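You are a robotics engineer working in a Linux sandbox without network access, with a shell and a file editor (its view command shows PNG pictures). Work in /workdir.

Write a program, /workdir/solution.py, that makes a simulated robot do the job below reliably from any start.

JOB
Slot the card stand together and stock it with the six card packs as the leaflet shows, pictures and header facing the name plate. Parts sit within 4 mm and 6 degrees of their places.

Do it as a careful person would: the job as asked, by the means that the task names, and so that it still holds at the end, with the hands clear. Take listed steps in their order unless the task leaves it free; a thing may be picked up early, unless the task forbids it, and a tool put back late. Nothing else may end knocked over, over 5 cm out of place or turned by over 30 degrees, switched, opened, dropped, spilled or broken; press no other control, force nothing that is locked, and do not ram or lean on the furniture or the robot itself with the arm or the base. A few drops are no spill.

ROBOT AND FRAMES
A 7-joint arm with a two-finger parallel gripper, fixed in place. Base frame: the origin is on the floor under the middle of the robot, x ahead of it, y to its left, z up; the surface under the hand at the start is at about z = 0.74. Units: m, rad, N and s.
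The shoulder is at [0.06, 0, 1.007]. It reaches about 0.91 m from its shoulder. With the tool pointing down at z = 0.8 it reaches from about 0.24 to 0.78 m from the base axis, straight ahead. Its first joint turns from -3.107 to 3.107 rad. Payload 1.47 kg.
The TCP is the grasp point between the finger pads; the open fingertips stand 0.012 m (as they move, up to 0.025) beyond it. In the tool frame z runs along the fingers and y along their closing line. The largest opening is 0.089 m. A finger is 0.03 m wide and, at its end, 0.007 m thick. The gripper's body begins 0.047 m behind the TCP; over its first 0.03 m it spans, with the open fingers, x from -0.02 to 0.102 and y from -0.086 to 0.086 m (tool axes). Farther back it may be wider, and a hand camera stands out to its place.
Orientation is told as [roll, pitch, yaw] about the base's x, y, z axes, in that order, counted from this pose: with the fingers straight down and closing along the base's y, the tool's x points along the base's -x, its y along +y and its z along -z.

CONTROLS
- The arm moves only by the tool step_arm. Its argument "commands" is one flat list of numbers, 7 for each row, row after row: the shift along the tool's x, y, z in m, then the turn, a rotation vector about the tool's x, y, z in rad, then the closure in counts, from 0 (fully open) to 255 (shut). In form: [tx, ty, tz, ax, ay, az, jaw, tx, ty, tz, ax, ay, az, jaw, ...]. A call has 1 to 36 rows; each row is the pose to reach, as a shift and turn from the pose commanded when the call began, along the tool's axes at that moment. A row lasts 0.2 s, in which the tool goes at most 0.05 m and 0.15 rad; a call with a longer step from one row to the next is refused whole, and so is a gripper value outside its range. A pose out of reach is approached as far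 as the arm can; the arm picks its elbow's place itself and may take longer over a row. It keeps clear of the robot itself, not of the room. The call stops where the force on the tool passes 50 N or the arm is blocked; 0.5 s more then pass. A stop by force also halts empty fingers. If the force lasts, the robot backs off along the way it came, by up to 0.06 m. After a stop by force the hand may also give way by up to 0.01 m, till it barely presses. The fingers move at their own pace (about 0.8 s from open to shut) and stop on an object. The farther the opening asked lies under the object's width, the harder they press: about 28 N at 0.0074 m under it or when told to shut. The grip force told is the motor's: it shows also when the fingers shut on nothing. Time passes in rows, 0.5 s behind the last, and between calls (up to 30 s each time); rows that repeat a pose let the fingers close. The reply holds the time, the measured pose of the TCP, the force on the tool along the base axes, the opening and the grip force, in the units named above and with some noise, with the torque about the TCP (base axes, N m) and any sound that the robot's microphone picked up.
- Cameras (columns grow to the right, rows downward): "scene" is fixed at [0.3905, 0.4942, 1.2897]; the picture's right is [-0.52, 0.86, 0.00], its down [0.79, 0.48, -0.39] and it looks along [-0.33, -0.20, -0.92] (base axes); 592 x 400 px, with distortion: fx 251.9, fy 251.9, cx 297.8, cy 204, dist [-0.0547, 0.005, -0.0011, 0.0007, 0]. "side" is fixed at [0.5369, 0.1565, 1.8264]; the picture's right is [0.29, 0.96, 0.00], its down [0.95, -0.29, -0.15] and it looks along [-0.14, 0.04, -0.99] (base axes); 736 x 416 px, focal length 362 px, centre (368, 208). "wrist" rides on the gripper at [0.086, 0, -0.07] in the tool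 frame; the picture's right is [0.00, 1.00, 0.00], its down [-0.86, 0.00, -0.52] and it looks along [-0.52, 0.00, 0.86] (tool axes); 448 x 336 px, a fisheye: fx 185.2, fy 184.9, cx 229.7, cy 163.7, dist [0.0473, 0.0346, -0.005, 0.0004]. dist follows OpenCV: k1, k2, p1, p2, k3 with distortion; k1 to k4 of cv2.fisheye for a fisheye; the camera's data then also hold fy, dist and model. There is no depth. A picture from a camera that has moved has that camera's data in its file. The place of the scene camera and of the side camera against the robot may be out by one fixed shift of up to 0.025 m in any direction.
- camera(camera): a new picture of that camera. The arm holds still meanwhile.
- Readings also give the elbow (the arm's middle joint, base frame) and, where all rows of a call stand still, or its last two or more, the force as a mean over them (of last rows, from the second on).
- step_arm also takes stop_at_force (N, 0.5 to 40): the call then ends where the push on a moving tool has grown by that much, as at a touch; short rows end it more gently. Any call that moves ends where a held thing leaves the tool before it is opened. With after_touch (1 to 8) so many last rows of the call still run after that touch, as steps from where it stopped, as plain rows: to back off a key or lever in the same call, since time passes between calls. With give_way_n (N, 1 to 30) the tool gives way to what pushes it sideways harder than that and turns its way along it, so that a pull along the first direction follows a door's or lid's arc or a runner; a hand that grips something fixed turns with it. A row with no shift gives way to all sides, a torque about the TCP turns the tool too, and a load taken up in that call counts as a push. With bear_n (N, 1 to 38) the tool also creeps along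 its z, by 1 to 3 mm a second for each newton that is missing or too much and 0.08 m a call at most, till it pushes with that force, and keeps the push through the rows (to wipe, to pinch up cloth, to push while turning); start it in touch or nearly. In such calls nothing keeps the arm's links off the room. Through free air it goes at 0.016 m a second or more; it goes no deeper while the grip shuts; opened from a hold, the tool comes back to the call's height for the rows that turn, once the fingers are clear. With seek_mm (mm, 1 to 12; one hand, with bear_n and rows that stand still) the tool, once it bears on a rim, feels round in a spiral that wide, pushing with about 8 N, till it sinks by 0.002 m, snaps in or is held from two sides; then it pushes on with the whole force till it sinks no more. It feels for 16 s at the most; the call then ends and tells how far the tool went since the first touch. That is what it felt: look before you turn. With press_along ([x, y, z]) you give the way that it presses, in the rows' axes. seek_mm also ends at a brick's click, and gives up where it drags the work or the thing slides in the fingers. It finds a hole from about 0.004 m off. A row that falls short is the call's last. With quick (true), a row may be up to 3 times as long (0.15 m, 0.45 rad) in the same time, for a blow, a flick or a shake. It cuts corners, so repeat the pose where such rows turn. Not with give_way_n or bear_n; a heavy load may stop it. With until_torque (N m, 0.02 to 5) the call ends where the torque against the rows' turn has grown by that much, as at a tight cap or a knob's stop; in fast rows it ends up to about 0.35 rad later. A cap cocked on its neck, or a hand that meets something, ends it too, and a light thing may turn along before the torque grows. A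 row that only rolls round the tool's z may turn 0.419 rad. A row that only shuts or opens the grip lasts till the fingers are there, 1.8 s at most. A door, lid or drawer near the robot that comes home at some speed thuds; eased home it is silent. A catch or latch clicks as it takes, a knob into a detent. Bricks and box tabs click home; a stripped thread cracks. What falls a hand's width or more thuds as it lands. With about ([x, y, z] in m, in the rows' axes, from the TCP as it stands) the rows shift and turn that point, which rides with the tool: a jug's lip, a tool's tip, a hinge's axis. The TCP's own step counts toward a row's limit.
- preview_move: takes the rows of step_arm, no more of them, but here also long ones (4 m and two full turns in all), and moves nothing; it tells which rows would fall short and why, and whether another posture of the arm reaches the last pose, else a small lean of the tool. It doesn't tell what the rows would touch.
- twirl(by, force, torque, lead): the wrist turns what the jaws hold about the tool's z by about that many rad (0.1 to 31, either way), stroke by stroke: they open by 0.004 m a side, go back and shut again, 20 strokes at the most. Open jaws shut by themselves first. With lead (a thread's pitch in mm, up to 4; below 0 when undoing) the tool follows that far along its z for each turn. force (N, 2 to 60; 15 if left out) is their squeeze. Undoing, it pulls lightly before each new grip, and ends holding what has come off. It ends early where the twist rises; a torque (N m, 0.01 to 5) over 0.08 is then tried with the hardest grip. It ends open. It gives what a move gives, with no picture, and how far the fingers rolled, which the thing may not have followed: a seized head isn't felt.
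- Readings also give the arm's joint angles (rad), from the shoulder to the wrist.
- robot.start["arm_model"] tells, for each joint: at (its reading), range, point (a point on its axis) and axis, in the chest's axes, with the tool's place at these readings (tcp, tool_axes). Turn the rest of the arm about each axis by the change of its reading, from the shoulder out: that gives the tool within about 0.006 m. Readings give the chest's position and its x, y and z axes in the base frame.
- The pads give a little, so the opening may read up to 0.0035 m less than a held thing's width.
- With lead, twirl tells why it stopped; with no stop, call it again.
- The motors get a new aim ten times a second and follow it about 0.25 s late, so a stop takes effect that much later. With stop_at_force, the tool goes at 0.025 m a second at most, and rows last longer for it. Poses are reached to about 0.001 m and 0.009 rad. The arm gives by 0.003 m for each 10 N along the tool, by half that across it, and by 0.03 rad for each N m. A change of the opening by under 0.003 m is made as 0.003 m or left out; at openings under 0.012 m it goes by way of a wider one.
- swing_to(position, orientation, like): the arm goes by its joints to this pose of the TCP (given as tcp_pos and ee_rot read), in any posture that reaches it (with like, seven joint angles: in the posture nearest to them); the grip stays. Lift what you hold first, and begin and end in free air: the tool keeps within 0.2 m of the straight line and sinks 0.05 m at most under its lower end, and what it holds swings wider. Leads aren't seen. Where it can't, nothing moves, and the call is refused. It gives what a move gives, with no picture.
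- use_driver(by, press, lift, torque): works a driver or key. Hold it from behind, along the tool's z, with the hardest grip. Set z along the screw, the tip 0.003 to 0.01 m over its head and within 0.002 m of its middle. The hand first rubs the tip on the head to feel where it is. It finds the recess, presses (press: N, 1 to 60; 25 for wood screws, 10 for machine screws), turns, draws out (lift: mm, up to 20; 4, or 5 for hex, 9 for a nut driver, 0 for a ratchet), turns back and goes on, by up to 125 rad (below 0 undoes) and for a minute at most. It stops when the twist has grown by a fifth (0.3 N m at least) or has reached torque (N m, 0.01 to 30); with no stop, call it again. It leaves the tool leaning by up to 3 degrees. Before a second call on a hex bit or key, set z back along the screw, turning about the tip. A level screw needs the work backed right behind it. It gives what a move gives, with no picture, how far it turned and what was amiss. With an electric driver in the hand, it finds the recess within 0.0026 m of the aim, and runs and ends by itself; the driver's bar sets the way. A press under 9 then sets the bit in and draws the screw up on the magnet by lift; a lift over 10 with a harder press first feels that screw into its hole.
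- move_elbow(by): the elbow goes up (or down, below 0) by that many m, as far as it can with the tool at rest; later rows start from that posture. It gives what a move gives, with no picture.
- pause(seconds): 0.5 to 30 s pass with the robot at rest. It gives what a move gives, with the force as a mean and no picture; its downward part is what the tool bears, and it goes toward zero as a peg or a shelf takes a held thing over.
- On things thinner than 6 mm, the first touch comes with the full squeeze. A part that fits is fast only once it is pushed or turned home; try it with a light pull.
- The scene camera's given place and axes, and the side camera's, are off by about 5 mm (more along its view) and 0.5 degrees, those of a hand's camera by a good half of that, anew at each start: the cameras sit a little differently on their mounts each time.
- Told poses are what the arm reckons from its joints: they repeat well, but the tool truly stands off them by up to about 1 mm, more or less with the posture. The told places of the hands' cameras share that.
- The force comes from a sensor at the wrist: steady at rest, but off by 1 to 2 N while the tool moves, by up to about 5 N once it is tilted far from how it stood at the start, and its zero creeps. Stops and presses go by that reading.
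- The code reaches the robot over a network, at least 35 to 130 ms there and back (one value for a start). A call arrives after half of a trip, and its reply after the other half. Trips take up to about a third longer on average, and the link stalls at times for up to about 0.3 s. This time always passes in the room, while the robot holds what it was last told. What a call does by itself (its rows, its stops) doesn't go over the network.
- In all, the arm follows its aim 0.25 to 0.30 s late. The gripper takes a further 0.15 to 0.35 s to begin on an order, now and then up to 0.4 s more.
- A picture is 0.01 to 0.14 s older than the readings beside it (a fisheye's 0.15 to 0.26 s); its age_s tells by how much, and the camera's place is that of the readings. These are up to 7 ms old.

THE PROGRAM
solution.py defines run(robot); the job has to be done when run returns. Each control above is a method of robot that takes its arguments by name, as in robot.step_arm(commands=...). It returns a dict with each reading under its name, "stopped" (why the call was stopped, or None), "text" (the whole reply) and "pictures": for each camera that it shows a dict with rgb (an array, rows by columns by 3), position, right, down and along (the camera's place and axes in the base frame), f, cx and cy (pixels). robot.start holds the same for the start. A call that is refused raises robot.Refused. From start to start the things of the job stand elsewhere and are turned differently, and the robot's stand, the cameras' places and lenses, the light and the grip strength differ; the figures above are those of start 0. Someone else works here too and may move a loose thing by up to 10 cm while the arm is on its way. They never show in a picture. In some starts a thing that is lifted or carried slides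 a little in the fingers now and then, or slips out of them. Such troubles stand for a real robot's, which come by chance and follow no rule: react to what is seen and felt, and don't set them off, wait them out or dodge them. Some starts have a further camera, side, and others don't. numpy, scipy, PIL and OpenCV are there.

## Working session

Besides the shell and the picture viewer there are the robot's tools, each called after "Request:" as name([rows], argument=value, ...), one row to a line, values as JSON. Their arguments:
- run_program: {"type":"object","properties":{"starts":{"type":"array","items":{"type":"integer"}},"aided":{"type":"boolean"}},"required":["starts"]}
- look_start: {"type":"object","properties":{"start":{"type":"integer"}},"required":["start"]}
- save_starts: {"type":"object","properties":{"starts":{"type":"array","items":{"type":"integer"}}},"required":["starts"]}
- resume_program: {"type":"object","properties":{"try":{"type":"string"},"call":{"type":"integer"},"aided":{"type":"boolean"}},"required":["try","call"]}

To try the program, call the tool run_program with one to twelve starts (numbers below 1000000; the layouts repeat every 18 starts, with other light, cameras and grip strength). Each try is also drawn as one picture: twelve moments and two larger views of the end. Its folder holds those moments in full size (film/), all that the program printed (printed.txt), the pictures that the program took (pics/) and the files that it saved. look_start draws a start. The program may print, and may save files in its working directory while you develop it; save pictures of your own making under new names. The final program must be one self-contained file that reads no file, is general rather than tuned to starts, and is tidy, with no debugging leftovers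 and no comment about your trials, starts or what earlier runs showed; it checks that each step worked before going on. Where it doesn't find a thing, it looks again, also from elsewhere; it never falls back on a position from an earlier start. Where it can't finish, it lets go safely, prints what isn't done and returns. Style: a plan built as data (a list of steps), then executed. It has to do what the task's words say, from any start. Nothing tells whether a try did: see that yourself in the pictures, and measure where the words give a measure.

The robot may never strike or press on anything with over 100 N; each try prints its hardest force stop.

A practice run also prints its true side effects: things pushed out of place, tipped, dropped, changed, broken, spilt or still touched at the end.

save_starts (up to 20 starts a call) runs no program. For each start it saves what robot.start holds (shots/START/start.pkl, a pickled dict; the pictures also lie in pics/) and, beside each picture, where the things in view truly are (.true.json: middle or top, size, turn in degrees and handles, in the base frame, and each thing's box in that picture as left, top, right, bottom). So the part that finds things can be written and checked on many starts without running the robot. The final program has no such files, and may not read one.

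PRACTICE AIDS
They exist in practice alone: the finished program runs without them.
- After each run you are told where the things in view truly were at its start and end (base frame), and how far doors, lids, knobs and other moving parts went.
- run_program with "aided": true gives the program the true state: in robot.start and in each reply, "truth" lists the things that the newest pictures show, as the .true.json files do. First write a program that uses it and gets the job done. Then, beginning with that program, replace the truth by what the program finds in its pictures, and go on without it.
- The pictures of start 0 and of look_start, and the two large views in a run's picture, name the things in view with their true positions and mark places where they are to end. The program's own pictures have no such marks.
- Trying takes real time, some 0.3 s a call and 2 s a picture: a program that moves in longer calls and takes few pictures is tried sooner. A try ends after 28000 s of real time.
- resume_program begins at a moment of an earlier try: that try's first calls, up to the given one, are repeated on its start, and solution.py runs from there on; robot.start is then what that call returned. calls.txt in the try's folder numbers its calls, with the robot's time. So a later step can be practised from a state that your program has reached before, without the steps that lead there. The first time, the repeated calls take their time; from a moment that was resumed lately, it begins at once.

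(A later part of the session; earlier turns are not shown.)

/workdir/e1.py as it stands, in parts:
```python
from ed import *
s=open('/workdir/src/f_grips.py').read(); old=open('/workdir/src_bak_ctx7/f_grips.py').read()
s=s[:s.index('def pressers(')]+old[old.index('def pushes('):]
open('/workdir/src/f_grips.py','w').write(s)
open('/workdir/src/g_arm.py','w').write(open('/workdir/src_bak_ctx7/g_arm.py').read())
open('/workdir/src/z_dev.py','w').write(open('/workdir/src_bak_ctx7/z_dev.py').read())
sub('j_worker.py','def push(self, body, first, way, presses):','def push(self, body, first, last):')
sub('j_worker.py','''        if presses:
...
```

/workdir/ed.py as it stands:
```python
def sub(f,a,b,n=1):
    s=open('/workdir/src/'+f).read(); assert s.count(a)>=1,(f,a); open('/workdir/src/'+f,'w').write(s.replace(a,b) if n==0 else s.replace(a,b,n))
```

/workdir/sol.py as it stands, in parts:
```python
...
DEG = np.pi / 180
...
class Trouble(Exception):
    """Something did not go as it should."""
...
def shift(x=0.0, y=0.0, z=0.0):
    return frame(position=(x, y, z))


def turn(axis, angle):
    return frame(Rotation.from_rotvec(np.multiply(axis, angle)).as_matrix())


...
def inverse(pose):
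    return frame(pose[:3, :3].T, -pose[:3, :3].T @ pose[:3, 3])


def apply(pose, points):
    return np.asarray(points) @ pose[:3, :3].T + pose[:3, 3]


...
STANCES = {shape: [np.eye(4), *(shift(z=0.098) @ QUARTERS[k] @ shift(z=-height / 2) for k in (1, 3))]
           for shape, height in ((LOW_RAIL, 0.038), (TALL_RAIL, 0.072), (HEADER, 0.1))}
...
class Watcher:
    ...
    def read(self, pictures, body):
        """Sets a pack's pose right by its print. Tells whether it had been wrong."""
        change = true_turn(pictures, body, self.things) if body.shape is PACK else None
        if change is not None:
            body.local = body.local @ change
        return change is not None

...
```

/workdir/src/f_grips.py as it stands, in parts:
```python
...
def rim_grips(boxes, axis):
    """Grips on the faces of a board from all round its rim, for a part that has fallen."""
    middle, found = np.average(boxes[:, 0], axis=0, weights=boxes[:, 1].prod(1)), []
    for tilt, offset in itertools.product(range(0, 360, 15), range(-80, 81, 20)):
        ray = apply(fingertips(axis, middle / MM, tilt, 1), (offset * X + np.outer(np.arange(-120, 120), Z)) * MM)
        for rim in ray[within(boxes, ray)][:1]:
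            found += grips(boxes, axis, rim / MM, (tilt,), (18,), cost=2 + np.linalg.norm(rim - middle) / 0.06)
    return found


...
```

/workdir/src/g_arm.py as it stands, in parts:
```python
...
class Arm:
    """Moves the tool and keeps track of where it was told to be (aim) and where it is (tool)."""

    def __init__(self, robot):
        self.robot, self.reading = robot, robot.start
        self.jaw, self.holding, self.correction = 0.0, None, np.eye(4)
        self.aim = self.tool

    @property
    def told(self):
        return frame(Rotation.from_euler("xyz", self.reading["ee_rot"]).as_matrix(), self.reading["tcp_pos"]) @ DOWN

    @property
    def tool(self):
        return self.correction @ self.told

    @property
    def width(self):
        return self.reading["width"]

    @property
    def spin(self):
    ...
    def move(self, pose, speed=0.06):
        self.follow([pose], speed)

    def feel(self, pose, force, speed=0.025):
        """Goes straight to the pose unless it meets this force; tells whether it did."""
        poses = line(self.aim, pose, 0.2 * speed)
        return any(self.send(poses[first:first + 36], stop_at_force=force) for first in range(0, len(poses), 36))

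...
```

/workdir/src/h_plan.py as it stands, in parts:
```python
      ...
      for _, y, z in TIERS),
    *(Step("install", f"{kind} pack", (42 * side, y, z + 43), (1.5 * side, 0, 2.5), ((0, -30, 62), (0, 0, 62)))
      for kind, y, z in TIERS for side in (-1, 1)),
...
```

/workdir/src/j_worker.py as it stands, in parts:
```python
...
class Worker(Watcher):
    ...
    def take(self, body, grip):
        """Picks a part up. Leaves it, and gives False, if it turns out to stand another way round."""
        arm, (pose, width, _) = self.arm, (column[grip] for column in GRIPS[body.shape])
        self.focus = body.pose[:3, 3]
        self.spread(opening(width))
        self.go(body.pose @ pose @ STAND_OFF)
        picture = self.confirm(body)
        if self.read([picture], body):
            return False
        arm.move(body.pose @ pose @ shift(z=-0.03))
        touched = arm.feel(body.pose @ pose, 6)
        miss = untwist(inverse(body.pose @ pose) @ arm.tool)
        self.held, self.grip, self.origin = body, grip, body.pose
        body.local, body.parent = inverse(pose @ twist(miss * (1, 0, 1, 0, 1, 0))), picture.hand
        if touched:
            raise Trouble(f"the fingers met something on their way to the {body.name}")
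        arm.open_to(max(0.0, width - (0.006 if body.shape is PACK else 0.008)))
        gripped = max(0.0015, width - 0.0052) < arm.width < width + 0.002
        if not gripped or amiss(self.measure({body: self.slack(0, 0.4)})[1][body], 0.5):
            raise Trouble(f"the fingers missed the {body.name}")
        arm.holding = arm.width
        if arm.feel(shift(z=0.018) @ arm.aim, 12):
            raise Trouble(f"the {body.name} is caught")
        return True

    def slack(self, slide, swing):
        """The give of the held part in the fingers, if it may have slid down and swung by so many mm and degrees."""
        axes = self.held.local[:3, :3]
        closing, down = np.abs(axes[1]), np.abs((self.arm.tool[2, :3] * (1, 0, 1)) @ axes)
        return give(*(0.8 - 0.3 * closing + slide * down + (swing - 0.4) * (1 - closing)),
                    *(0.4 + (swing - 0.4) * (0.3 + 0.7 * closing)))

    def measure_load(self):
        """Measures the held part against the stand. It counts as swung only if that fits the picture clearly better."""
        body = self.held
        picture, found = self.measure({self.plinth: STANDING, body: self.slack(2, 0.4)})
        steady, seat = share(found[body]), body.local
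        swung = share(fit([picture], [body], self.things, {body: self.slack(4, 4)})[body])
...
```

```bash
cd /workdir; ls runs | tail -5; d=$(ls -d runs/049*); ls $d; cut -c1-170 $d/detail.txt | head -90
```

```text
047_start128
047_start129
048_start122
048_start123
049_start123
calls.txt
detail.txt
film
film.png
log.pkl
pics
printed.txt
solution.py
  >> 142.2 [] None
move right side final w5 lean 0>0
0 t148 take right side 0.28/157 d[-0.2 -0.0 -0.0 0.0 -0.4 0.1] hand[1.7 0.1 0.0] header:0.43
** lose right side
** t148 #1 TROUBLE the right side is not where it was None z0.914
   at ['attempt', 'install', 'advance', 'shift_part', 'shift_part', 'take', 'confirm']
  feel False 0.4 0.1 -0.0 0.1 -0.0 -0.1 | 0.1 0.3 0.7
adjust 3 #4 0.0 -0.4 -1.8 -0.0 0.0 0.1 rack:0.84 low :0.98 tall:0.96 tall:0.99 left:0.95 head:0.69 plin:0.99 stra:0.94 stra:0.80 sunf:0.90 sunf:0.94 rose:0.93 rose:0.91 s
  find right side False 3 0.69/142 6s [ 298.   397.2  765.5   99.9   45.1 -103. ]
  find right side True 7 0.94/839 14s [ 340.3  428.4  761.3  -29.6  -12.9 -131.8]
adjust 7 #8 0.0 -0.4 -1.8 -0.0 0.0 0.1 rack:0.97 low :0.99 tall:0.98 tall:0.99 left:0.94 head:0.96 plin:0.99 stra:0.94 stra:0.80 sunf:0.90 sunf:0.94 rose:0.95 rose:0.91 s
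** move header aside w5 lean 11>10
8 t229 take header 0.97/105 d[-0.1 0.1 -0.0 0.1 -0.2 -0.2] hand[-0.8 -0.2 0.3] 
  feel False 0.3 0.1 0.3 -0.1 0.3 -0.1 | -0.1 0.6 0.6
9 t234 take header 0.90/57 d[-0.2 -0.1 -0.1 0.5 -0.1 0.5] hand[-1.0 0.2 0.9] 
  feel False -0.2 0.0 -0.1 0.0 0.2 -0.1 | 0.2 0.3 -0.7
10 t244 measure_load header 0.97/78 d[0.0 0.1 -0.2 -0.3 0.0 -0.4] hand[-1.1 -0.4 0.3] right side:0.44
  >> 247.7 ["stopped in row 7: the force on the tool changed by as much as was asked; the commanded pose now lies on the row's line, as far along as the tool got"] stoppe
  feel True 1.1 -0.3 -5.6 0.1 0.2 -0.0 | 0.3 0.0 0.9
11 t251 put header 0.98/116 d[0.6 -0.2 -0.5 -0.7 -0.0 -0.2] hand[-0.6 -0.2 0.4] right side:0.37
move right side final w5 lean 25>0
12 t260 take right side 0.57/114 d[2.7 -0.0 -0.1 -0.0 1.8 0.2] hand[1.5 0.2 0.6] 
  feel False 0.1 -0.8 -0.2 0.0 0.0 0.2 | 0.0 0.4 0.8
** t265 #13 TROUBLE the fingers missed the right side right side z0.870
   at ['attempt', 'install', 'advance', 'shift_part', 'shift_part', 'take']
** lose right side
  feel False -0.1 -0.3 -0.6 0.0 0.0 0.2 | -0.1 0.6 0.5
adjust 3 #16 0.0 -0.4 -1.8 -0.0 0.0 0.1 rack:0.60 low :0.95 tall:0.97 tall:0.99 left:0.90 head:0.97 plin:0.97 stra:0.92 stra:0.94 sunf:0.90 sunf:0.94 rose:0.95 rose:0.70 
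  find right side True 3 0.99/295 3s [ 339.2  430.7  770.3  -96.1  -32.7 -104.5]
adjust 3 #16 0.0 -0.4 -1.8 -0.0 0.0 0.1 rack:0.93 low :0.97 tall:0.97 tall:0.99 left:0.92 head:0.97 plin:0.97 stra:0.92 stra:0.94 sunf:0.90 sunf:0.94 rose:0.94 rose:0.70 
** push right side -54.5 19.8
16 t318 push right side 0.98/186 d[0.3 -0.3 0.0 -0.1 -0.3 0.2] hand[0.4 0.3 0.4] 
  feel False 0.1 0.1 0.2 -0.1 0.0 -0.1 | 0.4 -0.2 0.7
  feel False 0.4 0.2 -0.6 -0.1 0.0 -0.2 | 0.2 0.1 0.7
** lose right side
adjust 3 #20 0.0 -0.4 -1.8 -0.0 0.0 0.1 rack:0.70 low :0.95 tall:0.98 tall:0.96 left:0.87 head:0.94 plin:0.98 stra:0.78 stra:0.00 sunf:0.00 sunf:0.91 rose:0.00 rose:0.00 
** lose rack
  find right side True 3 0.97/274 3s [ 312.   461.5  779.1 -114.4  -28.7 -102. ]
  find rack True 3 0.96/860 0s [202.5 290.8 746.   -0.    0.  -44.3]
adjust 3 #20 0.0 -0.4 -1.8 -0.0 0.0 0.1 left:0.89 head:0.94 plin:0.98 stra:0.76 stra:0.00 sunf:0.00 sunf:0.91 rose:0.00 rose:0.00 shel:0.00 shel:0.96 shel:0.00 righ:0.97 
** move right side aside w42 lean 31>55
20 t354 take right side 0.98/193 d[0.3 0.1 0.4 0.1 -0.2 -0.1] hand[-0.6 -0.1 0.3] 
  feel False -0.0 0.1 0.2 0.0 -0.1 -0.0 | 0.1 0.6 0.3
21 t360 take right side 0.97/200 d[0.3 -0.4 0.2 0.1 -0.2 -1.2] hand[-0.3 -0.4 1.2] 
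  feel False -0.1 -0.1 0.0 0.1 -0.0 -0.1 | 0.1 0.9 0.2
22 t370 measure_load right side 0.96/194 d[-0.1 0.8 0.2 0.2 -0.2 0.2] hand[0.3 -0.7 0.8] 
  feel True 3.5 0.2 -1.7 -0.3 0.5 0.0 | -0.2 0.5 0.9
23 t376 put right side 0.98/171 d[-4.4 -1.2 0.7 -0.1 -0.0 -3.9] hand[0.4 -0.7 1.1] 
move right side final w5 lean 60>30
24 t388 take right side 0.92/173 d[-0.6 -0.2 0.6 0.1 0.1 -0.7] hand[1.2 -0.1 1.5] 
  feel False -0.1 -0.0 0.4 0.3 0.2 0.2 | 0.1 0.5 1.2
25 t393 take right side 0.93/136 d[-0.1 -0.4 0.1 -0.1 0.1 -0.1] hand[1.0 0.1 1.3] 
  feel False 0.2 0.1 -0.2 -0.2 -0.1 -0.3 | 0.6 0.5 -5.0
26 t405 measure_load right side 0.86/135 d[-0.3 -0.1 -1.2 -0.0 0.1 -0.1] hand[0.0 0.1 -0.6] low rail:0.19,tall rail:0.09,tall rail:0.00
  feel True -5.6 0.2 -11.4 -0.2 -0.3 0.1 | 0.2 0.3 1.3
  feel True -4.8 -0.1 -9.0 0.1 0.1 0.1 | 0.4 0.3 1.3
27 t413 measure_load right side 0.87/135 d[0.1 -0.0 6.5 -0.1 -0.2 0.4] hand[0.5 0.3 -0.4] low rail:0.20,tall rail:0.05,tall rail:0.02
  feel True -6.4 0.3 -10.9 -0.1 0.0 -0.1 | -0.1 0.1 0.9
  feel True -4.7 -0.3 -8.5 -0.1 -0.1 -0.1 | -0.2 0.0 1.2
28 t421 measure_load right side 0.83/135 d[-0.0 -0.0 6.7 -0.0 -0.0 0.1] hand[0.5 0.3 -0.5] low rail:0.24,tall rail:0.03,tall rail:0.00
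  feel True -10.4 0.2 -18.4 -0.1 -0.2 -0.2 | 0.0 0.1 0.6
  feel True -0.1 -0.3 -0.8 -0.0 -0.4 0.2 | 0.0 0.2 1.0
29 t429 measure_load right side 0.86/136 d[-0.1 -1.1 2.3 0.1 0.0 0.1] hand[0.6 0.3 -0.4] low rail:0.20,tall rail:0.05,tall rail:0.03
  feel True -3.0 -0.1 -7.2 0.0 0.1 -0.2 | 0.9 -0.9 0.3
30 t436 put right side 0.94/172 d[-0.4 -0.1 1.1 0.3 -0.0 -0.0] hand[0.1 0.4 -0.6] rack:0.35,low rail:0.14,tall rail:0.02
move low rail final w5 lean 0>0
31 t443 take low rail 0.36/132 d[-0.2 -0.1 -0.0 0.1 -0.1 -0.2] hand[0.4 2.7 0.3] header:0.20,rack:0.09,tall rail:0.43,tall rail:0.32
** lose low rail
** t443 #32 TROUBLE the low rail is not where it was None z0.850
   at ['attempt', 'install', 'advance', 'shift_part', 'shift_part', 'take', 'confirm']
  feel False -0.3 -0.1 -0.8 0.0 -0.1 -0.1 | 0.2 0.2 0.5
adjust 3 #35 0.0 -0.4 -1.8 -0.0 0.0 0.1 left:0.93 head:0.35 plin:0.99 stra:0.91 stra:0.95 sunf:0.89 sunf:0.95 rose:0.80 rose:0.95 shel:0.60 shel:0.33 shel:0.00 righ:0.88 
** lose header
** lose rack
  find low rail True 3 0.83/103 5s [455.1 379.3 764.3 101.   16.5  17.3]
  find header True 3 0.77/225 3s [ 386.5  434.8  757.9    5.8   -0.  -157.6]
  find rack False 3 0.63/359 2s [ 349.1  578.   746.     0.     0.  -159.6]
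  find rack False 3 0.63/359 2s [ 349.1  578.   746.     0.     0.  -159.6]
  find rack False 7 0.62/827 5s [ 350.7  569.3  746.     0.     0.  -159.4]
  find rack False 13 0.57/1620 10s [ 349.2  572.5  746.    -0.    -0.  -159.2]
  find rack False 19 0.58/2271 13s [ 348.7  572.6  746.    -0.    -0.  -159.1]
adjust 19 #51 0.0 -0.4 -1.8 -0.0 0.0 0.1 left:0.94 plin:0.99 stra:0.97 stra:0.98 sunf:0.98 sunf:0.99 rose:0.96 rose:0.98 shel:0.97 shel:0.97 shel:0.98 righ:0.95 low :0.59
** move low rail aside w38 lean 28>64
51 t583 take low rail 0.52/137 d[0.6 0.6 -0.7 -1.1 0.5 1.4] hand[-1.2 0.5 0.9] 
** lose low rail
** t583 #52 TROUBLE the low rail is not where it was None z0.830
   at ['attempt', 'install', 'advance', 'shift_part', 'shift_part', 'take', 'confirm']
  feel False -0.0 0.1 0.1 -0.0 0.1 0.0 | 0.0 -0.2 0.6
adjust 3 #55 0.0 -0.4 -1.8 -0.0 0.0 0.1 left:0.94 plin:0.93 stra:0.96 stra:0.93 sunf:0.84 sunf:0.95 rose:0.96 rose:0.81 shel:0.93 shel:0.97 shel:0.93 righ:0.95 head:0.92
  find rack False 3 0.62/776 3s [ 346.2  572.2  746.     0.    -0.  -158.2]
```

```bash
cd /workdir; cat t78.py; echo ----; cat t65.py; echo ----; cat t34.py; echo ---; cat t40.py; cat build.sh; cat ed.py
```

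```text
from t40 import *
w=state('049_start123',7,'after'); b=[b for b in w.things if b.name=='right side'][0]; st=FITTINGS[1]
sp=w.start(b); G=w.goals(st,sp.room); print(best_grip(sp,G)[:2], best_grip(sp,[sp])[:2], len(GRIPS[b.shape][0]))
print(fmt(inverse(w.rack.pose)@b.pose), np.degrees(np.arccos(b.pose[2,2])))
board=b.shape.boxes[b.shape.boxes[:,0,0]==0]; middle=np.average(board[:,0],axis=0,weights=board[:,1].prod(1))
itself=Room([b])
for depth in (18,13,10,8):
  for op in (.021,.017,.013):
    out=[]
    for tilt,offset in itertools.product(range(0,360,15),range(-80,81,10)):
        ray=apply(fingertips(0,middle/MM,tilt,1),(offset*X+np.outer(np.arange(-120,120),Z))*MM)
        for rim in ray[within(board,ray)][:1]:
            for g,wd,c in grips(board,0,rim/MM,(tilt,),(depth,)):
                T=b.pose@g
                if np.isfinite(strain(T)):
                    gap=min(sp.room.gap(p,hand_boxes(op),.008) for p in [T,*line(T,T@STAND_OFF,.016)])
                    if gap>0: out.append((round(gap*1000,1),tilt,offset,round(c,1),round(lean_of(T)/DEG)))
    print(depth,op,len(out),sorted(out)[::-1][:6])
----
from t34 import *
for i in eval(sys.argv[1]):
    w=setup(i,0); t=time.time(); g=gathered(w); out=[]
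    for st in FITTINGS:
        r=solve(w,st); out+=r[:-1] if 'FAIL' not in r and 'LOOP' not in r else r
    print(i,len(g)+len(out),g,out,f'{time.time()-t:.0f}s',flush=True)
----
# planner dry run for dropped parts
from t3 import world
from dev import *
import time
print({k:len(v[0]) for k,v in zip('l r low tall head shelf pack'.split(),GRIPS.values())})
def setup(i,upto):
    w=Worker.__new__(Worker); w.things,_=world(i); w.bench,_,w.rack=w.things[:3]; w.plinth=[b for b in w.things if b.name=='plinth'][0]; w.placed={}; w.failed=[]
    for st in FITTINGS[:upto]:
        b=[b for b in w.things if b.name==st.part and b not in w.placed.values()][0]; b.put(w.place(st),w.plinth); w.placed[st]=b
    return w
def enact(w,m,out):
    f,b,*a=m; L=lambda T:int(lean_of(T)/DEG+.5)
    if f.__name__=='push':
        first,last=a; d=(last-first)[:3,3]; pr=False; b.put(shift(*d-.008*unit(d)*(not pr))@b.pose); out.append(f'PUSH {pr} {d.round(2)} lean {L(first)} at {first[:3,3].round(3)}'); return
    g,goal,fin=a
    out.append(f"{b.name[:3]} w{GRIPS[b.shape][1][g]*1000:.0f} {L(b.pose@GRIPS[b.shape][0][g])}>{L(goal.tools[g])}"+('' if fin else f' to {fmt(inverse(w.bench.pose)@goal.pose)[:2].round()}'))
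    b.put(goal.pose,w.plinth if fin else None)
    if fin: w.placed[fin]=b
    return fin
def solve(w,st):
    out=[]
    for hop in range(10):
        m=next(filter(None,w.moves(st)),None)
        if m is None: return out+['FAIL']
        if enact(w,m,out): return out
    return out+['LOOP']
def gathered(w):
    out=[]
    def advance(*moves):
        for m in filter(None,itertools.chain(*moves)): enact(w,m,out); return True
    w.advance=advance; w.gather(); return out
if __name__=='__main__':
  rng=np.random.default_rng(int(sys.argv[1]))
  for j,k in enumerate(eval(sys.argv[2])):
    i=rng.integers(18); w=setup(i,k); st=FITTINGS[k]; b=[b for b in w.things if b.name==st.part and b not in w.placed.values()][0]
    room=w.room(b)
    for _ in range(1000):
        t=rng.random(); c=t*w.plinth.pose[:3,3]+(1-t)*b.pose[:3,3]+rng.normal(size=3)*.06
        lie=LIES[b.shape][rng.integers(1,3)]
        if b.shape is SHELF and rng.random()<.5: lie=turn(Y,147*DEG)
        T=flat(c[0],c[1],0,rng.random()*7)@lie@shift(*-b.shape.boxes[:,0].mean(0)); T=shift(z=MAT-lowest(T,b.shape.boxes))@T
        if room.gap(shift(z=.003)@T,b.shape.boxes)>.002 and np.abs((inverse(w.bench.pose)@T)[:2,3]/(.39,.28)).max()<.9: break
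    if len(sys.argv)>3 and j not in eval(sys.argv[3]): continue
    b.put(T); t=time.time(); print(i,st.part,fmt(inverse(w.bench.pose)@T)[:3].round(),(lie[2,:3]).round(1),solve(w,st),f'{time.time()-t:.0f}s',flush=True)
---
from data import *
def state(n,i,key='before'):
    L=log(n); w=Worker.__new__(Worker); w.things=bodies_of(L[i],key); w.bench=w.things[0]; w.rack=[b for b in w.things if b.name=='rack'][0]; w.plinth=[b for b in w.things if b.name=='plinth'][0]; w.placed={}; w.missing=[]; w.held=None; w.failed=[]
    for s,b in zip(L[i][key],w.things):
        if s['parent']=='rack': b.put(b.pose,w.rack)
    for st in FITTINGS:
        for s,b in zip(L[i][key],w.things):
            if s['placed'] and b.name==st.part and w.in_place(st,b,.01,.2): w.placed[st]=b; b.put(b.pose,w.plinth)
    return w
if __name__=='__main__':
  for n,i in (('021_start28',19),):
    w=state(n,i); st=next(s for s in FITTINGS if s not in w.placed); print(st.part)
    for b in w.things:
        if b.name==st.part and b not in w.placed.values():
            sp=w.start(b); G=w.goals(st,sp.room); c,g,goal=best_grip(sp,G); print(c,g)
            for g in range(0,28):
                print(g,GRIPS[b.shape][2][g].round(1),sp.guess[g].round(1),round(sp.tightness(g),1),[(x.guess[g].round(1),round(x.tightness(g),1)) for x in G]) if g in(12,13,14,15) else 0
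#!/bin/bash
cd /workdir; cat src/[a-y]_*.py > solution.py; for f in "$@"; do cat src/$f >> solution.py; done; python3 -c "import ast;ast.parse(open('solution.py').read())"
def sub(f,a,b,n=1):
    s=open('/workdir/src/'+f).read(); assert s.count(a)>=1,(f,a); open('/workdir/src/'+f,'w').write(s.replace(a,b) if n==0 else s.replace(a,b,n))
```

```bash
cd /workdir; cat > t79.py <<'E'
# force change over the first 18 mm of each lift, from the dev logs
import glob,re,collections,numpy as np
D=collections.defaultdict(list)
for f in sorted(glob.glob('runs/0[2-4]*/detail.txt')):
    L=[l for l in open(f).read().split('\n') if not l.startswith('  >>')]
    for a,b,c in zip(L,L[1:],L[2:]):
        m=re.match(r'\d+ t\d+ take (\D+) \d',b)
        if m and a.startswith('  feel False') and c.startswith('  feel') and '|' in a and '|' in c:
            d=float(c.split()[-1])-float(a.split()[-1]); D[m.group(1)].append((round(d,1),f[5:-11],b.split()[0]))
for k,v in D.items():
    x=np.array([r[0] for r in v]); print(k,len(x),np.percentile(x,[1,10,50,90,99]).round(1),sorted(v)[:4])
E
python3 t79.py; cat t77.py | cut -c1-200; python3 t77.py 2>&1 | tail -40
```

```text
left side 74 [-1.1 -0.8 -0.5 -0.2 -0.2] [(-1.2, '022_start36', '12'), (-1.0, '024_start52', '12'), (-1.0, '025_start59', '12'), (-1.0, '029_start77', '12')]
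right side 79 [-2.3 -0.8 -0.5 -0.2  0.1] [(-6.2, '049_start123', '25'), (-1.2, '021_start24', '22'), (-1.1, '048_start122', '20'), (-0.9, '023_start49', '25')]
low rail 71 [-1.2 -0.7 -0.4 -0.1  0. ] [(-1.3, '021_start23', '20'), (-1.1, '029_start72', '21'), (-0.9, '029_start75', '20'), (-0.8, '021_start24', '26')]
tall rail 122 [-1.  -0.9 -0.6 -0.3 -0.2] [(-1.1, '025_start69', '24'), (-1.0, '021_start21', '33'), (-1.0, '021_start28', '32'), (-1.0, '021_start33', '28')]
header 62 [-1.4 -1.1 -0.9 -0.5 -0.4] [(-1.5, '029_start72', '33'), (-1.4, '024_start38', '43'), (-1.3, '024_start43', '45'), (-1.3, '048_start122', '36')]
shelf 242 [-0.9 -0.7 -0.3 -0.1  0.3] [(-1.0, '025_start66', '66'), (-1.0, '029_start72', '37'), (-0.9, '024_start45', '41'), (-0.9, '041_start93', '41')]
rose pack 162 [-1.3 -1.  -0.7 -0.4 -0.2] [(-1.5, '048_start122', '55'), (-1.3, '025_start57', '77'), (-1.3, '025_start59', '58'), (-1.2, '030_start80', '68')]
sunflower pack 120 [-1.3 -0.9 -0.6 -0.4 -0.1] [(-1.3, '021_start31', '63'), (-1.3, '029_start73', '75'), (-1.2, '030_start81', '68'), (-1.1, '021_start33', '63')]
strawberry pack 139 [-1.2 -1.  -0.7 -0.4 -0.1] [(-1.2, '030_start81', '78'), (-1.2, '048_start122', '98'), (-1.1, '024_start40', '94'), (-1.1, '024_start52', '76')]
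# where slipped packs/shelves were held and where they came to rest
from t40 import *
import re
for n in logs():
    if int(n[:3])<20: continue
    f=f'runs/{n}/detail.txt'
    if not os.path.exists(f): continue
    txt=open(f).read(); M=list(re.finditer(r'#(\d+) TROUBLE (the part slipped out of the fingers|test drop) (.*?) z([\d.]+)',txt))
    M=[m for m in M if 'pack' in m[3]]
    if not M: continue
    L=log(n)
    for m in M:
        i=int(m[1]); 
        if i>=len(L): continue
        prev=L[i-1]; st=prev.get('after') or prev['before']; pl=[s for s in st if s['name']=='plinth'][0]['pose']; be=st[0]['pose']
        # the look round is centred on where the part left the fingers
        P=np.array([L[k]['pic']['position'] for k in range(i,i+3)]); A=np.array([L[k]['pic']['along'] for k in range(i,i+3)])
        held=[s for s in st if s['held']]; r=re.search(r'find '+m[3]+r' True .*?\[(.*?)\]',txt[m.end():m.end()+3000])
        land=np.array(r[1].split()[:3],float)/1000 if r else None
        h=held[0]['pose'][:3,3] if held else np.zeros(3)
        print(n,m[2][:4],m[3][:4],prev['tag'][:9],'z',m[4],'last seen',(apply(inverse(pl),h)*1000).round(),'landed',None if land is None else (apply(inverse(pl),land)*1000).round(),'dist',None if land
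020_start9 the  rose take z 1.082 last seen [ -18. -371.   20.] landed [  -1. -253.    6.] dist 119 edge 189
021_start21 the  rose take z 1.013 last seen [388. -21.  20.] landed [-180. -470. -764.] dist 724 edge -273
024_start40 the  rose take z 1.084 last seen [-170. -394.   20.] landed [-499.  255. -764.] dist 727 edge -362
024_start43 the  stra take z 0.906 last seen [409. 107.  19.] landed [-194. -511. -764.] dist 864 edge -413
024_start43 the  stra take z 0.890 last seen [224. -58.  20.] landed [-195. -512. -764.] dist 618 edge -413
025_start57 test rose take z 1.076 last seen [ 196. -162.   20.] landed [ 115. -109.    0.] dist 97 edge 79
025_start57 test rose take z 1.078 last seen [388. -22.  20.] landed None dist None edge None
025_start59 the  rose take z 1.078 last seen [-98. 195.  19.] landed [-87. 150.  21.] dist 46 edge 201
025_start59 test rose take z 0.962 last seen [-204.  362.   19.] landed [-198.  423.  -11.] dist 61 edge 212
025_start59 test stra take z 1.082 last seen [-36. 217.  20.] landed [-35. 181.  20.] dist 36 edge 142
025_start59 the  stra take z 1.083 last seen [-100.  299.   20.] landed [-172.  203.  -10.] dist 120 edge 263
025_start60 test rose take z 0.905 last seen [-359. -191.   21.] landed [-330. -137.   -7.] dist 62 edge 317
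025_start60 the  rose take z 0.903 last seen [ -83. -167.   -8.] landed [ -65. -108.    3.] dist 62 edge 224
025_start60 the  rose take z 0.905 last seen [ -83. -169.   -8.] landed [ -88. -166.   -7.] dist 6 edge 285
025_start63 test rose take z 1.082 last seen [-175. -251.   19.] landed [-118.  -97.   20.] dist 164 edge 60
025_start63 test rose take z 1.082 last seen [ -20. -370.   20.] landed [  99. -183.   -8.] dist 222 edge 284
025_start63 the  rose take z 0.927 last seen [ 100. -183.   -8.] landed [ 101. -182.   -8.] dist 2 edge 285
025_start63 the  rose measure_l z 0.946 last seen [ 44.  35. 181.] landed [ 40.  33. 117.] dist 5 edge 208
025_start65 test rose take z 1.075 last seen [-59. 415.  20.] landed [-109.  148.   20.] dist 272 edge 248
025_start65 the  rose take z 0.965 last seen [  7. 347.  20.] landed [-41. 390.  -8.] dist 64 edge 163
025_start65 the  rose take z 0.885 last seen [-44. 389.  -8.] landed [-171. -118.   20.] dist 522 edge 329
025_start65 the  rose take z 0.926 last seen [-164.    7.   19.] landed [-166.   39.   21.] dist 32 edge 311
025_start65 the  rose take z 1.018 last seen [-165.   40.   20.] landed [-188.   44.   -8.] dist 24 edge 333
025_start69 test sunf take z 1.038 last seen [ -54. -161.   19.] landed [  56. -167.   -8.] dist 110 edge 175
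025_start69 test stra take z 0.875 last seen [ -39. -164.   -9.] landed [ 147. -171.   19.] dist 186 edge 266
028_start65 the  rose take z 1.082 last seen [-165.    7.   20.] landed None dist None edge None
029_start70 the  stra take z 0.903 last seen [277.  86.  -7.] landed [276.  88. -10.] dist 2 edge 273
029_start74 the  rose take z 0.918 last seen [287. -57.  21.] landed [ 271. -102.   -8.] dist 48 edge 85
029_start78 the  sunf take z 0.977 last seen [-408.  -14.   19.] landed [-182.  -37.   20.] dist 227 edge 186
030_start74 the  sunf take z 1.008 last seen [ 295. -150.   20.] landed [173. -76.  20.] dist 143 edge 110
030_start74 the  sunf measure_l z 0.919 last seen [ 43.   0. 147.] landed [40. -1. 83.] dist 3 edge 185
041_start85 the  rose take z 1.037 last seen [-309.   44.   20.] landed [-205.  -11.   20.] dist 118 edge 234
041_start88 the  rose take z 0.924 last seen [306. 146.  20.] landed [305. 144.  20.] dist 2 edge 332
041_start91 the  rose take z 1.038 last seen [-313.  192.   21.] landed [-279.  162.   20.] dist 45 edge 365
041_start91 the  stra take z 1.069 last seen [-40. 147.  17.] landed [-56. 218.  19.] dist 72 edge 136
041_start92 the  sunf take z 0.976 last seen [  52. -130.   20.] landed [  54. -129.   21.] dist 2 edge 57
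041_start92 the  sunf take z 0.925 last seen [  53. -130.   20.] landed [  53. -130.   20.] dist 0 edge 57
041_start92 the  stra take z 0.805 last seen [ 444. -156.  -14.] landed [200.  11.  -7.] dist 296 edge 197
048_start122 the  sunf take z 0.992 last seen [ 239. -169.   20.] landed [ 240. -169.   20.] dist 1 edge 28
048_start122 the  sunf measure_l z 0.959 last seen [ 42. -29. 145.] landed [ 45.   4. 108.] dist 33 edge 157
```

```bash
cd /workdir; (timeout 560 python3 t65.py "range(0,18,2)" > o_before.txt 2>&1 &) ; sleep 2; cp -r src /tmp/src_before; python3 - <<'E'
from ed import sub
sub('f_grips.py',"(tilt,), (18,), cost=2 + np.linalg.norm(rim - middle) / 0.06)","(tilt,), (18, 11), cost=2 + np.linalg.norm(rim - middle) / 0.06)")
sub('h_plan.py',"((0, -30, 62), (0, 0, 62))","((0, -12, 62), (0, 0, 62))")
sub('j_worker.py','''        arm.move(body.pose @ pose @ shift(z=-0.03))
        touched = arm.feel(body.pose @ pose, 6)
''','''        arm.move(body.pose @ pose @ shift(z=-0.03))
        unloaded = arm.weight
        touched = arm.feel(body.pose @ pose, 6)
''')
sub('j_worker.py','''        arm.holding = arm.width
        if arm.feel(shift(z=0.018) @ arm.aim, 12):
            raise Trouble(f"the {body.name} is caught")
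        return True
''','''        arm.holding = arm.width
        self.straighten()
        low = arm.aim
        if arm.feel(shift(z=0.018) @ low, 12) or arm.weight > unloaded + 3:
            arm.move(low, 0.02)
            arm.holding = None
            raise Trouble(f"the {body.name} is caught")
        return True

    def straighten(self):
        """Turns a panel that leans a little upright on its foot, as it would bind in a slot."""
        pose, shape = self.held.pose, self.held.shape
        normal, points = pose[:3, shape.boxes[0, 1].argmin()], apply(pose, shape.points)
        if shape in STANCES and 2 * DEG < abs(normal[2]) < 8 * DEG:
            foot = shift(*points[points[:, 2].argmin()] + 0.006 * Z)
            self.arm.move(foot @ turn(np.cross(Z, normal), normal[2]) @ inverse(foot) @ self.arm.aim, 0.02)
''')
sub('g_arm.py','''    @property
    def spin(self):''','''    @property
    def weight(self):
        return -self.reading["ft_force"][2]

    @property
    def spin(self):''')
E
awk 'length>120' src/[a-y]_*.py; cat dev.py; cat t3.py | head -30 | cut -c1-200
```

```text
import glob,sys,types,pickle,json
def source(): return ''.join(open(f).read() for f in sorted(glob.glob('/workdir/src/[a-y]_*.py')))
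open('/workdir/sol.py','w').write(source())
from sol import *
from lib0 import save,rect,start,truth
np.set_printoptions(suppress=True,precision=3,linewidth=200)
def load(run,name='log.pkl'): return pickle.load(open(glob.glob(f'/workdir/runs/{run}_*')[0]+'/'+name,'rb'))
def pic_of(l,mount=None): return Picture(l['pic'],mount or Body('m',None,CAMERA),l['width'])
def asdict(p): return dict(rgb=np.sqrt(p.rgb*255).astype(np.uint8),position=p.pose[:3,3],right=p.pose[:3,0],down=p.pose[:3,1],along=p.pose[:3,2],f=p.focal[0],fy=p.focal[1],cx=p.centre[0],cy=p.centre[1],dist=p.dist,model='fisheye' if p.fisheye else 'radial')
def fmt(T): v=untwist(T); return np.r_[v[:3]/MM,v[3:]/DEG].round(2)
def overlay(p,bodies,others=(),s=3,crop=None):
    im=p.rgb/np.percentile(p.rgb,99.5); im=(np.clip(im,0,1)**0.35*255).astype(np.uint8); im=cv2.resize(im,None,fx=s,fy=s,interpolation=cv2.INTER_CUBIC)
    for b in bodies:
        i,px,n=clear_edges(p,b,[*bodies,*others])
        if not len(i): continue
        o,st=nearest_edges(edge_profiles(p,px,n,1.75))
        for q,oo,ss in zip(px,o,st):
            cv2.circle(im,tuple((((q+.5)*s-.5)*16).astype(int)),14,(0,255,0) if abs(oo)<1 and ss>2.5*p.grain else (255,0,0),-1,cv2.LINE_AA,4)
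    if crop is not None: im=im[crop[1]*s:crop[3]*s,crop[0]*s:crop[2]*s]
    return im[::-1,::-1]
def grid(ims,nc):
    h=max(i.shape[0] for i in ims); w=max(i.shape[1] for i in ims)
    ims=[np.pad(i,((0,h-i.shape[0]),(0,w-i.shape[1]),(0,0))) for i in ims]
    while len(ims)%nc: ims.append(ims[0]*0)
    return np.vstack([np.hstack(ims[i:i+nc]) for i in range(0,len(ims),nc)])
def true_pose(t):
    """pose of the shape frame from a truth entry (upright things)"""
    n=t['name']; c=np.array(t['centre']); yaw=t['yaw']*DEG
    if 'plinth' in n: return PLINTH,flat(c[0],c[1],t['foot_top_z'][1],yaw)
    if 'shelf' in n: return SHELF,flat(c[0],c[1],t['foot_top_z'][0],yaw)
    if 'pack' in n: return PACK,flat(*c,yaw)@turn(X,-t['tilt']*DEG)
    if 'low rail' in n: return LOW_RAIL,flat(c[0],c[1],t['foot_top_z'][0],yaw)
    if 'tall rail' in n: return TALL_RAIL,flat(c[0],c[1],t['foot_top_z'][0],yaw)
    if 'header' in n: return HEADER,flat(c[0],c[1],t['foot_top_z'][0],yaw)
    if 'side' in n: return LEFT_SIDE,flat(c[0],c[1],t['foot_top_z'][0],yaw)
import sol
def bodies_of(l,key='after',L=None):
    st=l.get(key) or l['before']
    return [Body(s['name'],getattr(sol,s['shape']),s['pose'].copy()) for s in st]
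def pic_m(l,mount=None,fitted=True):
    p=pic_of(l,mount or Body('m',None,l['mount'] if l['mount'][0,3]>.05 else CAMERA@l['mount']))
    if 'hand' in l and fitted: p.hand.local=l['hand']
    return p
def show(run,idx,s=2,nc=2,crop=(20,0,440,290),key='after'):
    L=load(run); ims=[]
    for i in idx:
        l=L[i]; B=[b for b in bodies_of(l,key) if b.shape is not BENCH]
        im=overlay(pic_m(l),B,s=s,crop=crop).copy(); cv2.putText(im,f"{i} {l['tag']}",(5,25),0,.8,(0,255,255),2); ims.append(im)
    save('s.png',grid(ims,nc))
def shown(run,idx,s=2,nc=2,crop=(20,0,440,290),key='after',marks=True):
    L=pickle.load(open(f'/workdir/runs/{run}/log.pkl','rb')); ims=[]
    for i in idx:
        l=L[i]; B=[b for b in bodies_of(l,key) if b.shape is not BENCH] if marks else []
        im=overlay(pic_m(l),B,s=s,crop=crop).copy(); cv2.putText(im,f"{i} {l['tag']}",(5,25),0,.8,(0,255,255),2); ims.append(im)
    save('s.png',grid(ims,nc))
from dev import *
import time,sys
def world(i):
    T=truth(i)
    lr=[t for t in T if t['name']=='low rail'][0]
    K=flat(*lr['centre'][:2],MAT,lr['yaw']*DEG); B=K@shift(.25,.233)
    W=[Body('bench',BENCH,B),Body('leaflet',LEAFLET,B@LEAFLET_PLACE),Body('rack',RACK,K)]
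    W+=[Body(n,SHAPES[n],K@p) for n,p in RACK_SLOTS]
    for t in T:
        if any(k in t['name'] for k in('plinth','shelf','pack')): W.append(Body(t['name'].split()[-1] if 'pack' not in t['name'] else t['name'].split()[0]+' pack',*true_pose(t)))
    return W,B
if __name__=='__main__':
  for i in eval(sys.argv[1]):
    w=Worker.__new__(Worker); w.things,_=world(i); w.bench=w.things[0]; w.plinth=[b for b in w.things if b.name=='plinth'][0]; w.placed={}; out=[]; t0=time.time()
    for b in (x for _ in range(3) for x in w.screened()):
        g,goal=w.aside(b); out.append(f"ASIDE {b.name} {g and int(lean_of(b.pose@GRIPS[b.shape][0][g])/DEG)} {goal and fmt(inverse(w.bench.pose)@goal.pose).round()}")
        if goal: b.put(goal.pose)
    for n,step in enumerate(PLAN):
      for hop in range(4):
        try: b,g,goal,final=w.choose(step)
        except Trouble: out.append(step.part+' FAIL'); break
        lean=lambda T:int(np.arccos(np.clip(-T[2,2],-1,1))/DEG+.5)
        cam=goal.tools[g][:3,0]@w.plinth.pose[:3,1]
        if n>=6 or not final: out.append(f"{step.part[:3]}{'' if final else '*'}{'B' if final and cam>.3 else ''} {lean(b.pose@GRIPS[b.shape][0][g])}/w{GRIPS[b.shape][1][g]*1000:.0f}")
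        b.put(goal.pose@shift(z=-.0035*(b.shape is PACK and final)))
        if final: w.placed[step]=b; break
    print(i,f'{time.time()-t0:.0f}s',' '.join(out),flush=True)
```

```bash
cd /workdir; sleep 240; cat o_before.txt | cut -c1-250; ./build.sh z_dev.py z_resume.py
```

```text
{'l': 626, 'r': 626, 'low': 558, 'tall': 582, 'head': 434, 'shelf': 1220, 'pack': 2224}
0 2 [] ['she w29 25>25 to [-10.  30.]', 'ros w20 0>0 to [183.  -1.]'] 31s
2 4 ['sun w20 45>45 to [  49. -242.]'] ['ros w20 0>0 to [198. -29.]', 'str w76 0>0 to [ 200. -105.]', 'str w76 28>62 to [ 199. -103.]'] 63s
4 1 ['she w29 35>35 to [  95. -195.]'] [] 10s
6 1 [] ['ros w76 15>15 to [127.   1.]'] 19s
8 2 [] ['she w29 25>25 to [80.  0.]', 'str w76 3>0 to [230. -60.]'] 24s
10 1 ['she w4 35>35 to [275.  45.]'] [] 14s
12 1 [] ['sun w20 15>15 to [124. -13.]'] 21s
14 2 ['she w29 62>62 to [-310.  120.]'] ['ros w20 15>15 to [50. -3.]'] 26s
```

Request:
resume_program(try="047_start123", call=56, aided=true)

```text
start 123: the program ran to its end; ended at 769 s after 184 calls; force stops 0; side effects: none; picture: runs/050_start123/film.png
truly, at the start (base frame, m): stand plinth middle [0.442, 0.134, 0.755], turned 45.0 degrees; stepped side middle [0.299, 0.389, 0.824], turned -135.0 degrees; stepped side middle [0.342, 0.433, 0.824], turned -135.0 degrees; low rail middle [0.203, 0.292, 0.771], turned -45.0 degrees; tall rail middle [0.235, 0.324, 0.788], turned -45.0 degrees; tall rail middle [0.266, 0.356, 0.788], turned -45.0 degrees; header panel middle [0.379, 0.47, 0.814], turned -45.0 degrees; divided shelf middle [0.7, 0.084, 0.772], turned -45.0 degrees; strawberry card pack middle [0.563, 0.029, 0.784], turned -42.0 degrees; strawberry card pack middle [0.561, -0.082, 0.784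], turned -157.0 degrees; divided shelf middle [0.834, 0.154, 0.772], turned 4.0 degrees; sunflower card pack middle [0.661, -0.077, 0.784], turned 155.0 degrees; sunflower card pack middle [0.517, -0.017, 0.784], turned -49.0 degrees; divided shelf middle [0.564, 0.302, 0.772], turned -45.0 degrees; rose card pack middle [0.621, 0.05, 0.784], turned -82.0 degrees; rose card pack middle [0.626, -0.15, 0.784], turned 103.0 degrees
truly, at the end (base frame, m): stand plinth middle [0.442, 0.134, 0.755], turned 45.0 degrees; stepped side middle [0.385, 0.076, 0.825], turned 45.0 degrees; stepped side middle [0.394, 0.475, 0.772], turned -102.0 degrees; low rail middle [0.203, 0.292, 0.771], turned -45.0 degrees; tall rail middle [0.235, 0.324, 0.788], turned -45.0 degrees; tall rail middle [0.265, 0.355, 0.788], turned -45.0 degrees; header panel middle [0.391, 0.433, 0.776], turned 178.0 degrees; divided shelf middle [0.717, 0.091, 0.772], turned -39.0 degrees; strawberry card pack middle [0.592, 0.064, 0.768], turned -44.0 degrees; strawberry card pack middle [0.561, -0.082, 0.784], turned -157.0 degrees; divided shelf middle [0.834, 0.154, 0.772], turned 4.0 degrees; sunflower card pack middle [0.661, -0.077, 0.784], turned 155.0 degrees; sunflower card pack middle [0.515, -0.014, 0.784], turned -47.0 degrees; divided shelf middle [0.528, 0.301, 0.772], turned -15.0 degrees; rose card pack middle [0.668, 0.057, 0.759], turned -82.0 degrees; rose card pack middle [0.626, -0.15, 0.784], turned 103.0 degrees
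Stopped at: install right side, because no right side can be taken.
Not in place: right side, low rail, tall rail, tall rail, header, shelf, shelf, shelf, rose pack, rose pack, sunflower pack, sunflower pack, strawberry pack, strawberry pack
lose right side; t148 #1 TROUBLE the right side is not where it was None z0.914; move right side aside w5 lean 61>30; t237 #10 TROUBLE a move stopped: it fell short right side z0.852; lose right side; lose header; move right side aside w42 lean 47>35; lose right side; t389 #30 TROUBLE the right side is not where it was None z0.835; move shelf aside w4 lean 0>0; lose shelf; t515 #44 TROUBLE the shelf is not where it was None z0.843; lose strawberry pack; lose rose pack; read turned strawberry pack; move shelf aside w4 lean 0>0; t590 #51 TROUBLE no right side can be taken None z0.844; t639 #54 TROUBLE no right side can be taken None z0.959; t686 #57 TROUBLE no right side can be taken None z0.960 | worst 0.9
```

```bash
cd /workdir; d=runs/050_start123; cut -c1-330 $d/detail.txt | head -24; tail -n +57 $d/calls.txt | head -40 | cut -c1-200; cat t42.py
```

```text
  >> 142.2 [] None
move right side final w5 lean 0>0
0 t148 take right side 0.35/157 d[0.1 -0.0 -0.0 0.1 -0.5 0.3] hand[1.6 0.2 -0.1] header:0.39
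** lose right side
** t148 #1 TROUBLE the right side is not where it was None z0.914
   at ['attempt', 'install', 'advance', 'shift_part', 'shift_part', 'take', 'confirm']
  feel False -0.0 0.0 0.2 -0.0 -0.1 -0.0 | 0.0 0.4 0.4
adjust 3 #4 0.0 -0.4 -1.8 -0.0 0.0 0.1 rack:0.80 low :0.98 tall:0.96 tall:0.99 left:0.95 head:0.68 plin:0.98 stra:0.93 stra:0.82 sunf:0.93 sunf:0.94 rose:0.94 rose:0.86 shel:0.93 shel:0.98 shel:0.75
  find right side False 3 0.68/137 6s [ 298.4  397.   764.1  100.1   44.6 -102.3]
  find right side True 7 0.68/561 15s [382.1 478.  875.6 165.4  69.7   1.1]
adjust 7 #8 0.0 -0.4 -1.8 -0.0 0.0 0.1 rack:0.80 low :0.98 tall:0.98 tall:0.99 left:0.94 head:0.89 plin:0.99 stra:0.93 stra:0.82 sunf:0.93 sunf:0.97 rose:0.95 rose:0.87 shel:0.90 shel:0.96 shel:0.86 righ:0.68
** move right side aside w5 lean 61>30
8 t220 take right side 0.95/96 d[-0.0 0.2 0.1 -0.1 0.2 -0.3] hand[0.7 -0.7 1.1] 
  feel False 0.5 -0.9 -0.8 0.1 -0.0 0.0 | -0.5 2.2 2.0
9 t225 take right side 0.58/24 d[-0.2 0.0 0.0 0.0 -0.0 0.1] hand[0.5 0.2 1.1] 
  feel False -0.3 -0.3 0.4 0.1 -0.0 -0.0 | -0.5 0.6 -0.5
** t237 #10 TROUBLE a move stopped: it fell short right side z0.852
   at ['attempt', 'install', 'advance', 'shift_part', 'shift_part', 'put', 'go', 'follow']
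  feel True 2.1 2.1 7.1 -0.1 0.5 0.2 | 0.1 0.2 0.0
  >> 245.1 ["stopped in row 4: the force on the tool changed by as much as was asked; the commanded pose now lies on the row's line, as far along as the tool got"] stopped in row 4: the force on the tool changed by as much as was asked; the commanded pose now lies on the row's line, as far along as the tool got
  feel True -51.1 0.3 -87.1 0.0 0.5 0.0 | 0.0 0.5 0.0
** lose right side
  feel False -0.5 0.3 -0.4 0.0 0.5 0.0 | 0.0 0.5 0.8
adjust 3 #13 0.0 -0.4 -1.8 -0.0 0.0 0.1 rack:0.75 low :0.96 tall:0.98 tall:0.87 left:0.92 head:0.31 plin:0.95 stra:0.97 stra:0.97 sunf:0.85 sunf:0.97 rose:0.94 rose:0.93 shel:0.92 shel:0.97 shel:0.85
57 142.2 s step_arm
58 143.9 s step_arm
59 146.6 s step_arm
60 147.5 s move_elbow
61 147.6 s camera
62 149.4 s step_arm
63 152.1 s step_arm
64 153.7 s step_arm
65 156.0 s step_arm
66 156.9 s move_elbow
67 157.0 s camera
68 161.3 s step_arm
69 161.4 s camera
70 165.7 s step_arm
71 165.8 s camera
72 174.9 s step_arm
73 175.0 s camera
74 178.8 s step_arm
75 178.9 s camera
76 183.4 s step_arm
77 184.4 s move_elbow
78 184.5 s camera
79 188.3 s step_arm
80 189.3 s move_elbow
81 189.4 s camera
82 209.9 s step_arm
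83 217.8 s step_arm
84 218.7 s step_arm
85 220.1 s step_arm
86 220.2 s camera
87 221.6 s step_arm
88 223.7 s step_arm
89 225.3 s step_arm
90 225.4 s camera
91 227.0 s step_arm
92 233.7 s step_arm
93 236.9 s step_arm
94 238.8 s step_arm
95 241.9 s step_arm
96 243.7 s step_arm
from t40 import *
def look(items,s=2,nc=3,crop=(70,20,390,280),marks=True):
    ims=[]
    for n,i in items:
        l=log(n)[i]; B=[b for b in bodies_of(l) if b.shape is not BENCH] if marks else []
        im=overlay(pic_m(l),B,s=s,crop=crop).copy(); cv2.putText(im,f"{n} {i}",(5,25),0,.8,(0,255,255),2); ims.append(im)
    save('s.png',grid(ims,nc))
if __name__=='__main__': look(eval(sys.argv[1]))
```

```bash
cd /workdir; python3 t42.py "[('050_start123',i) for i in (1,4,6,7,8,9)]"
```

```text
(no output)
```

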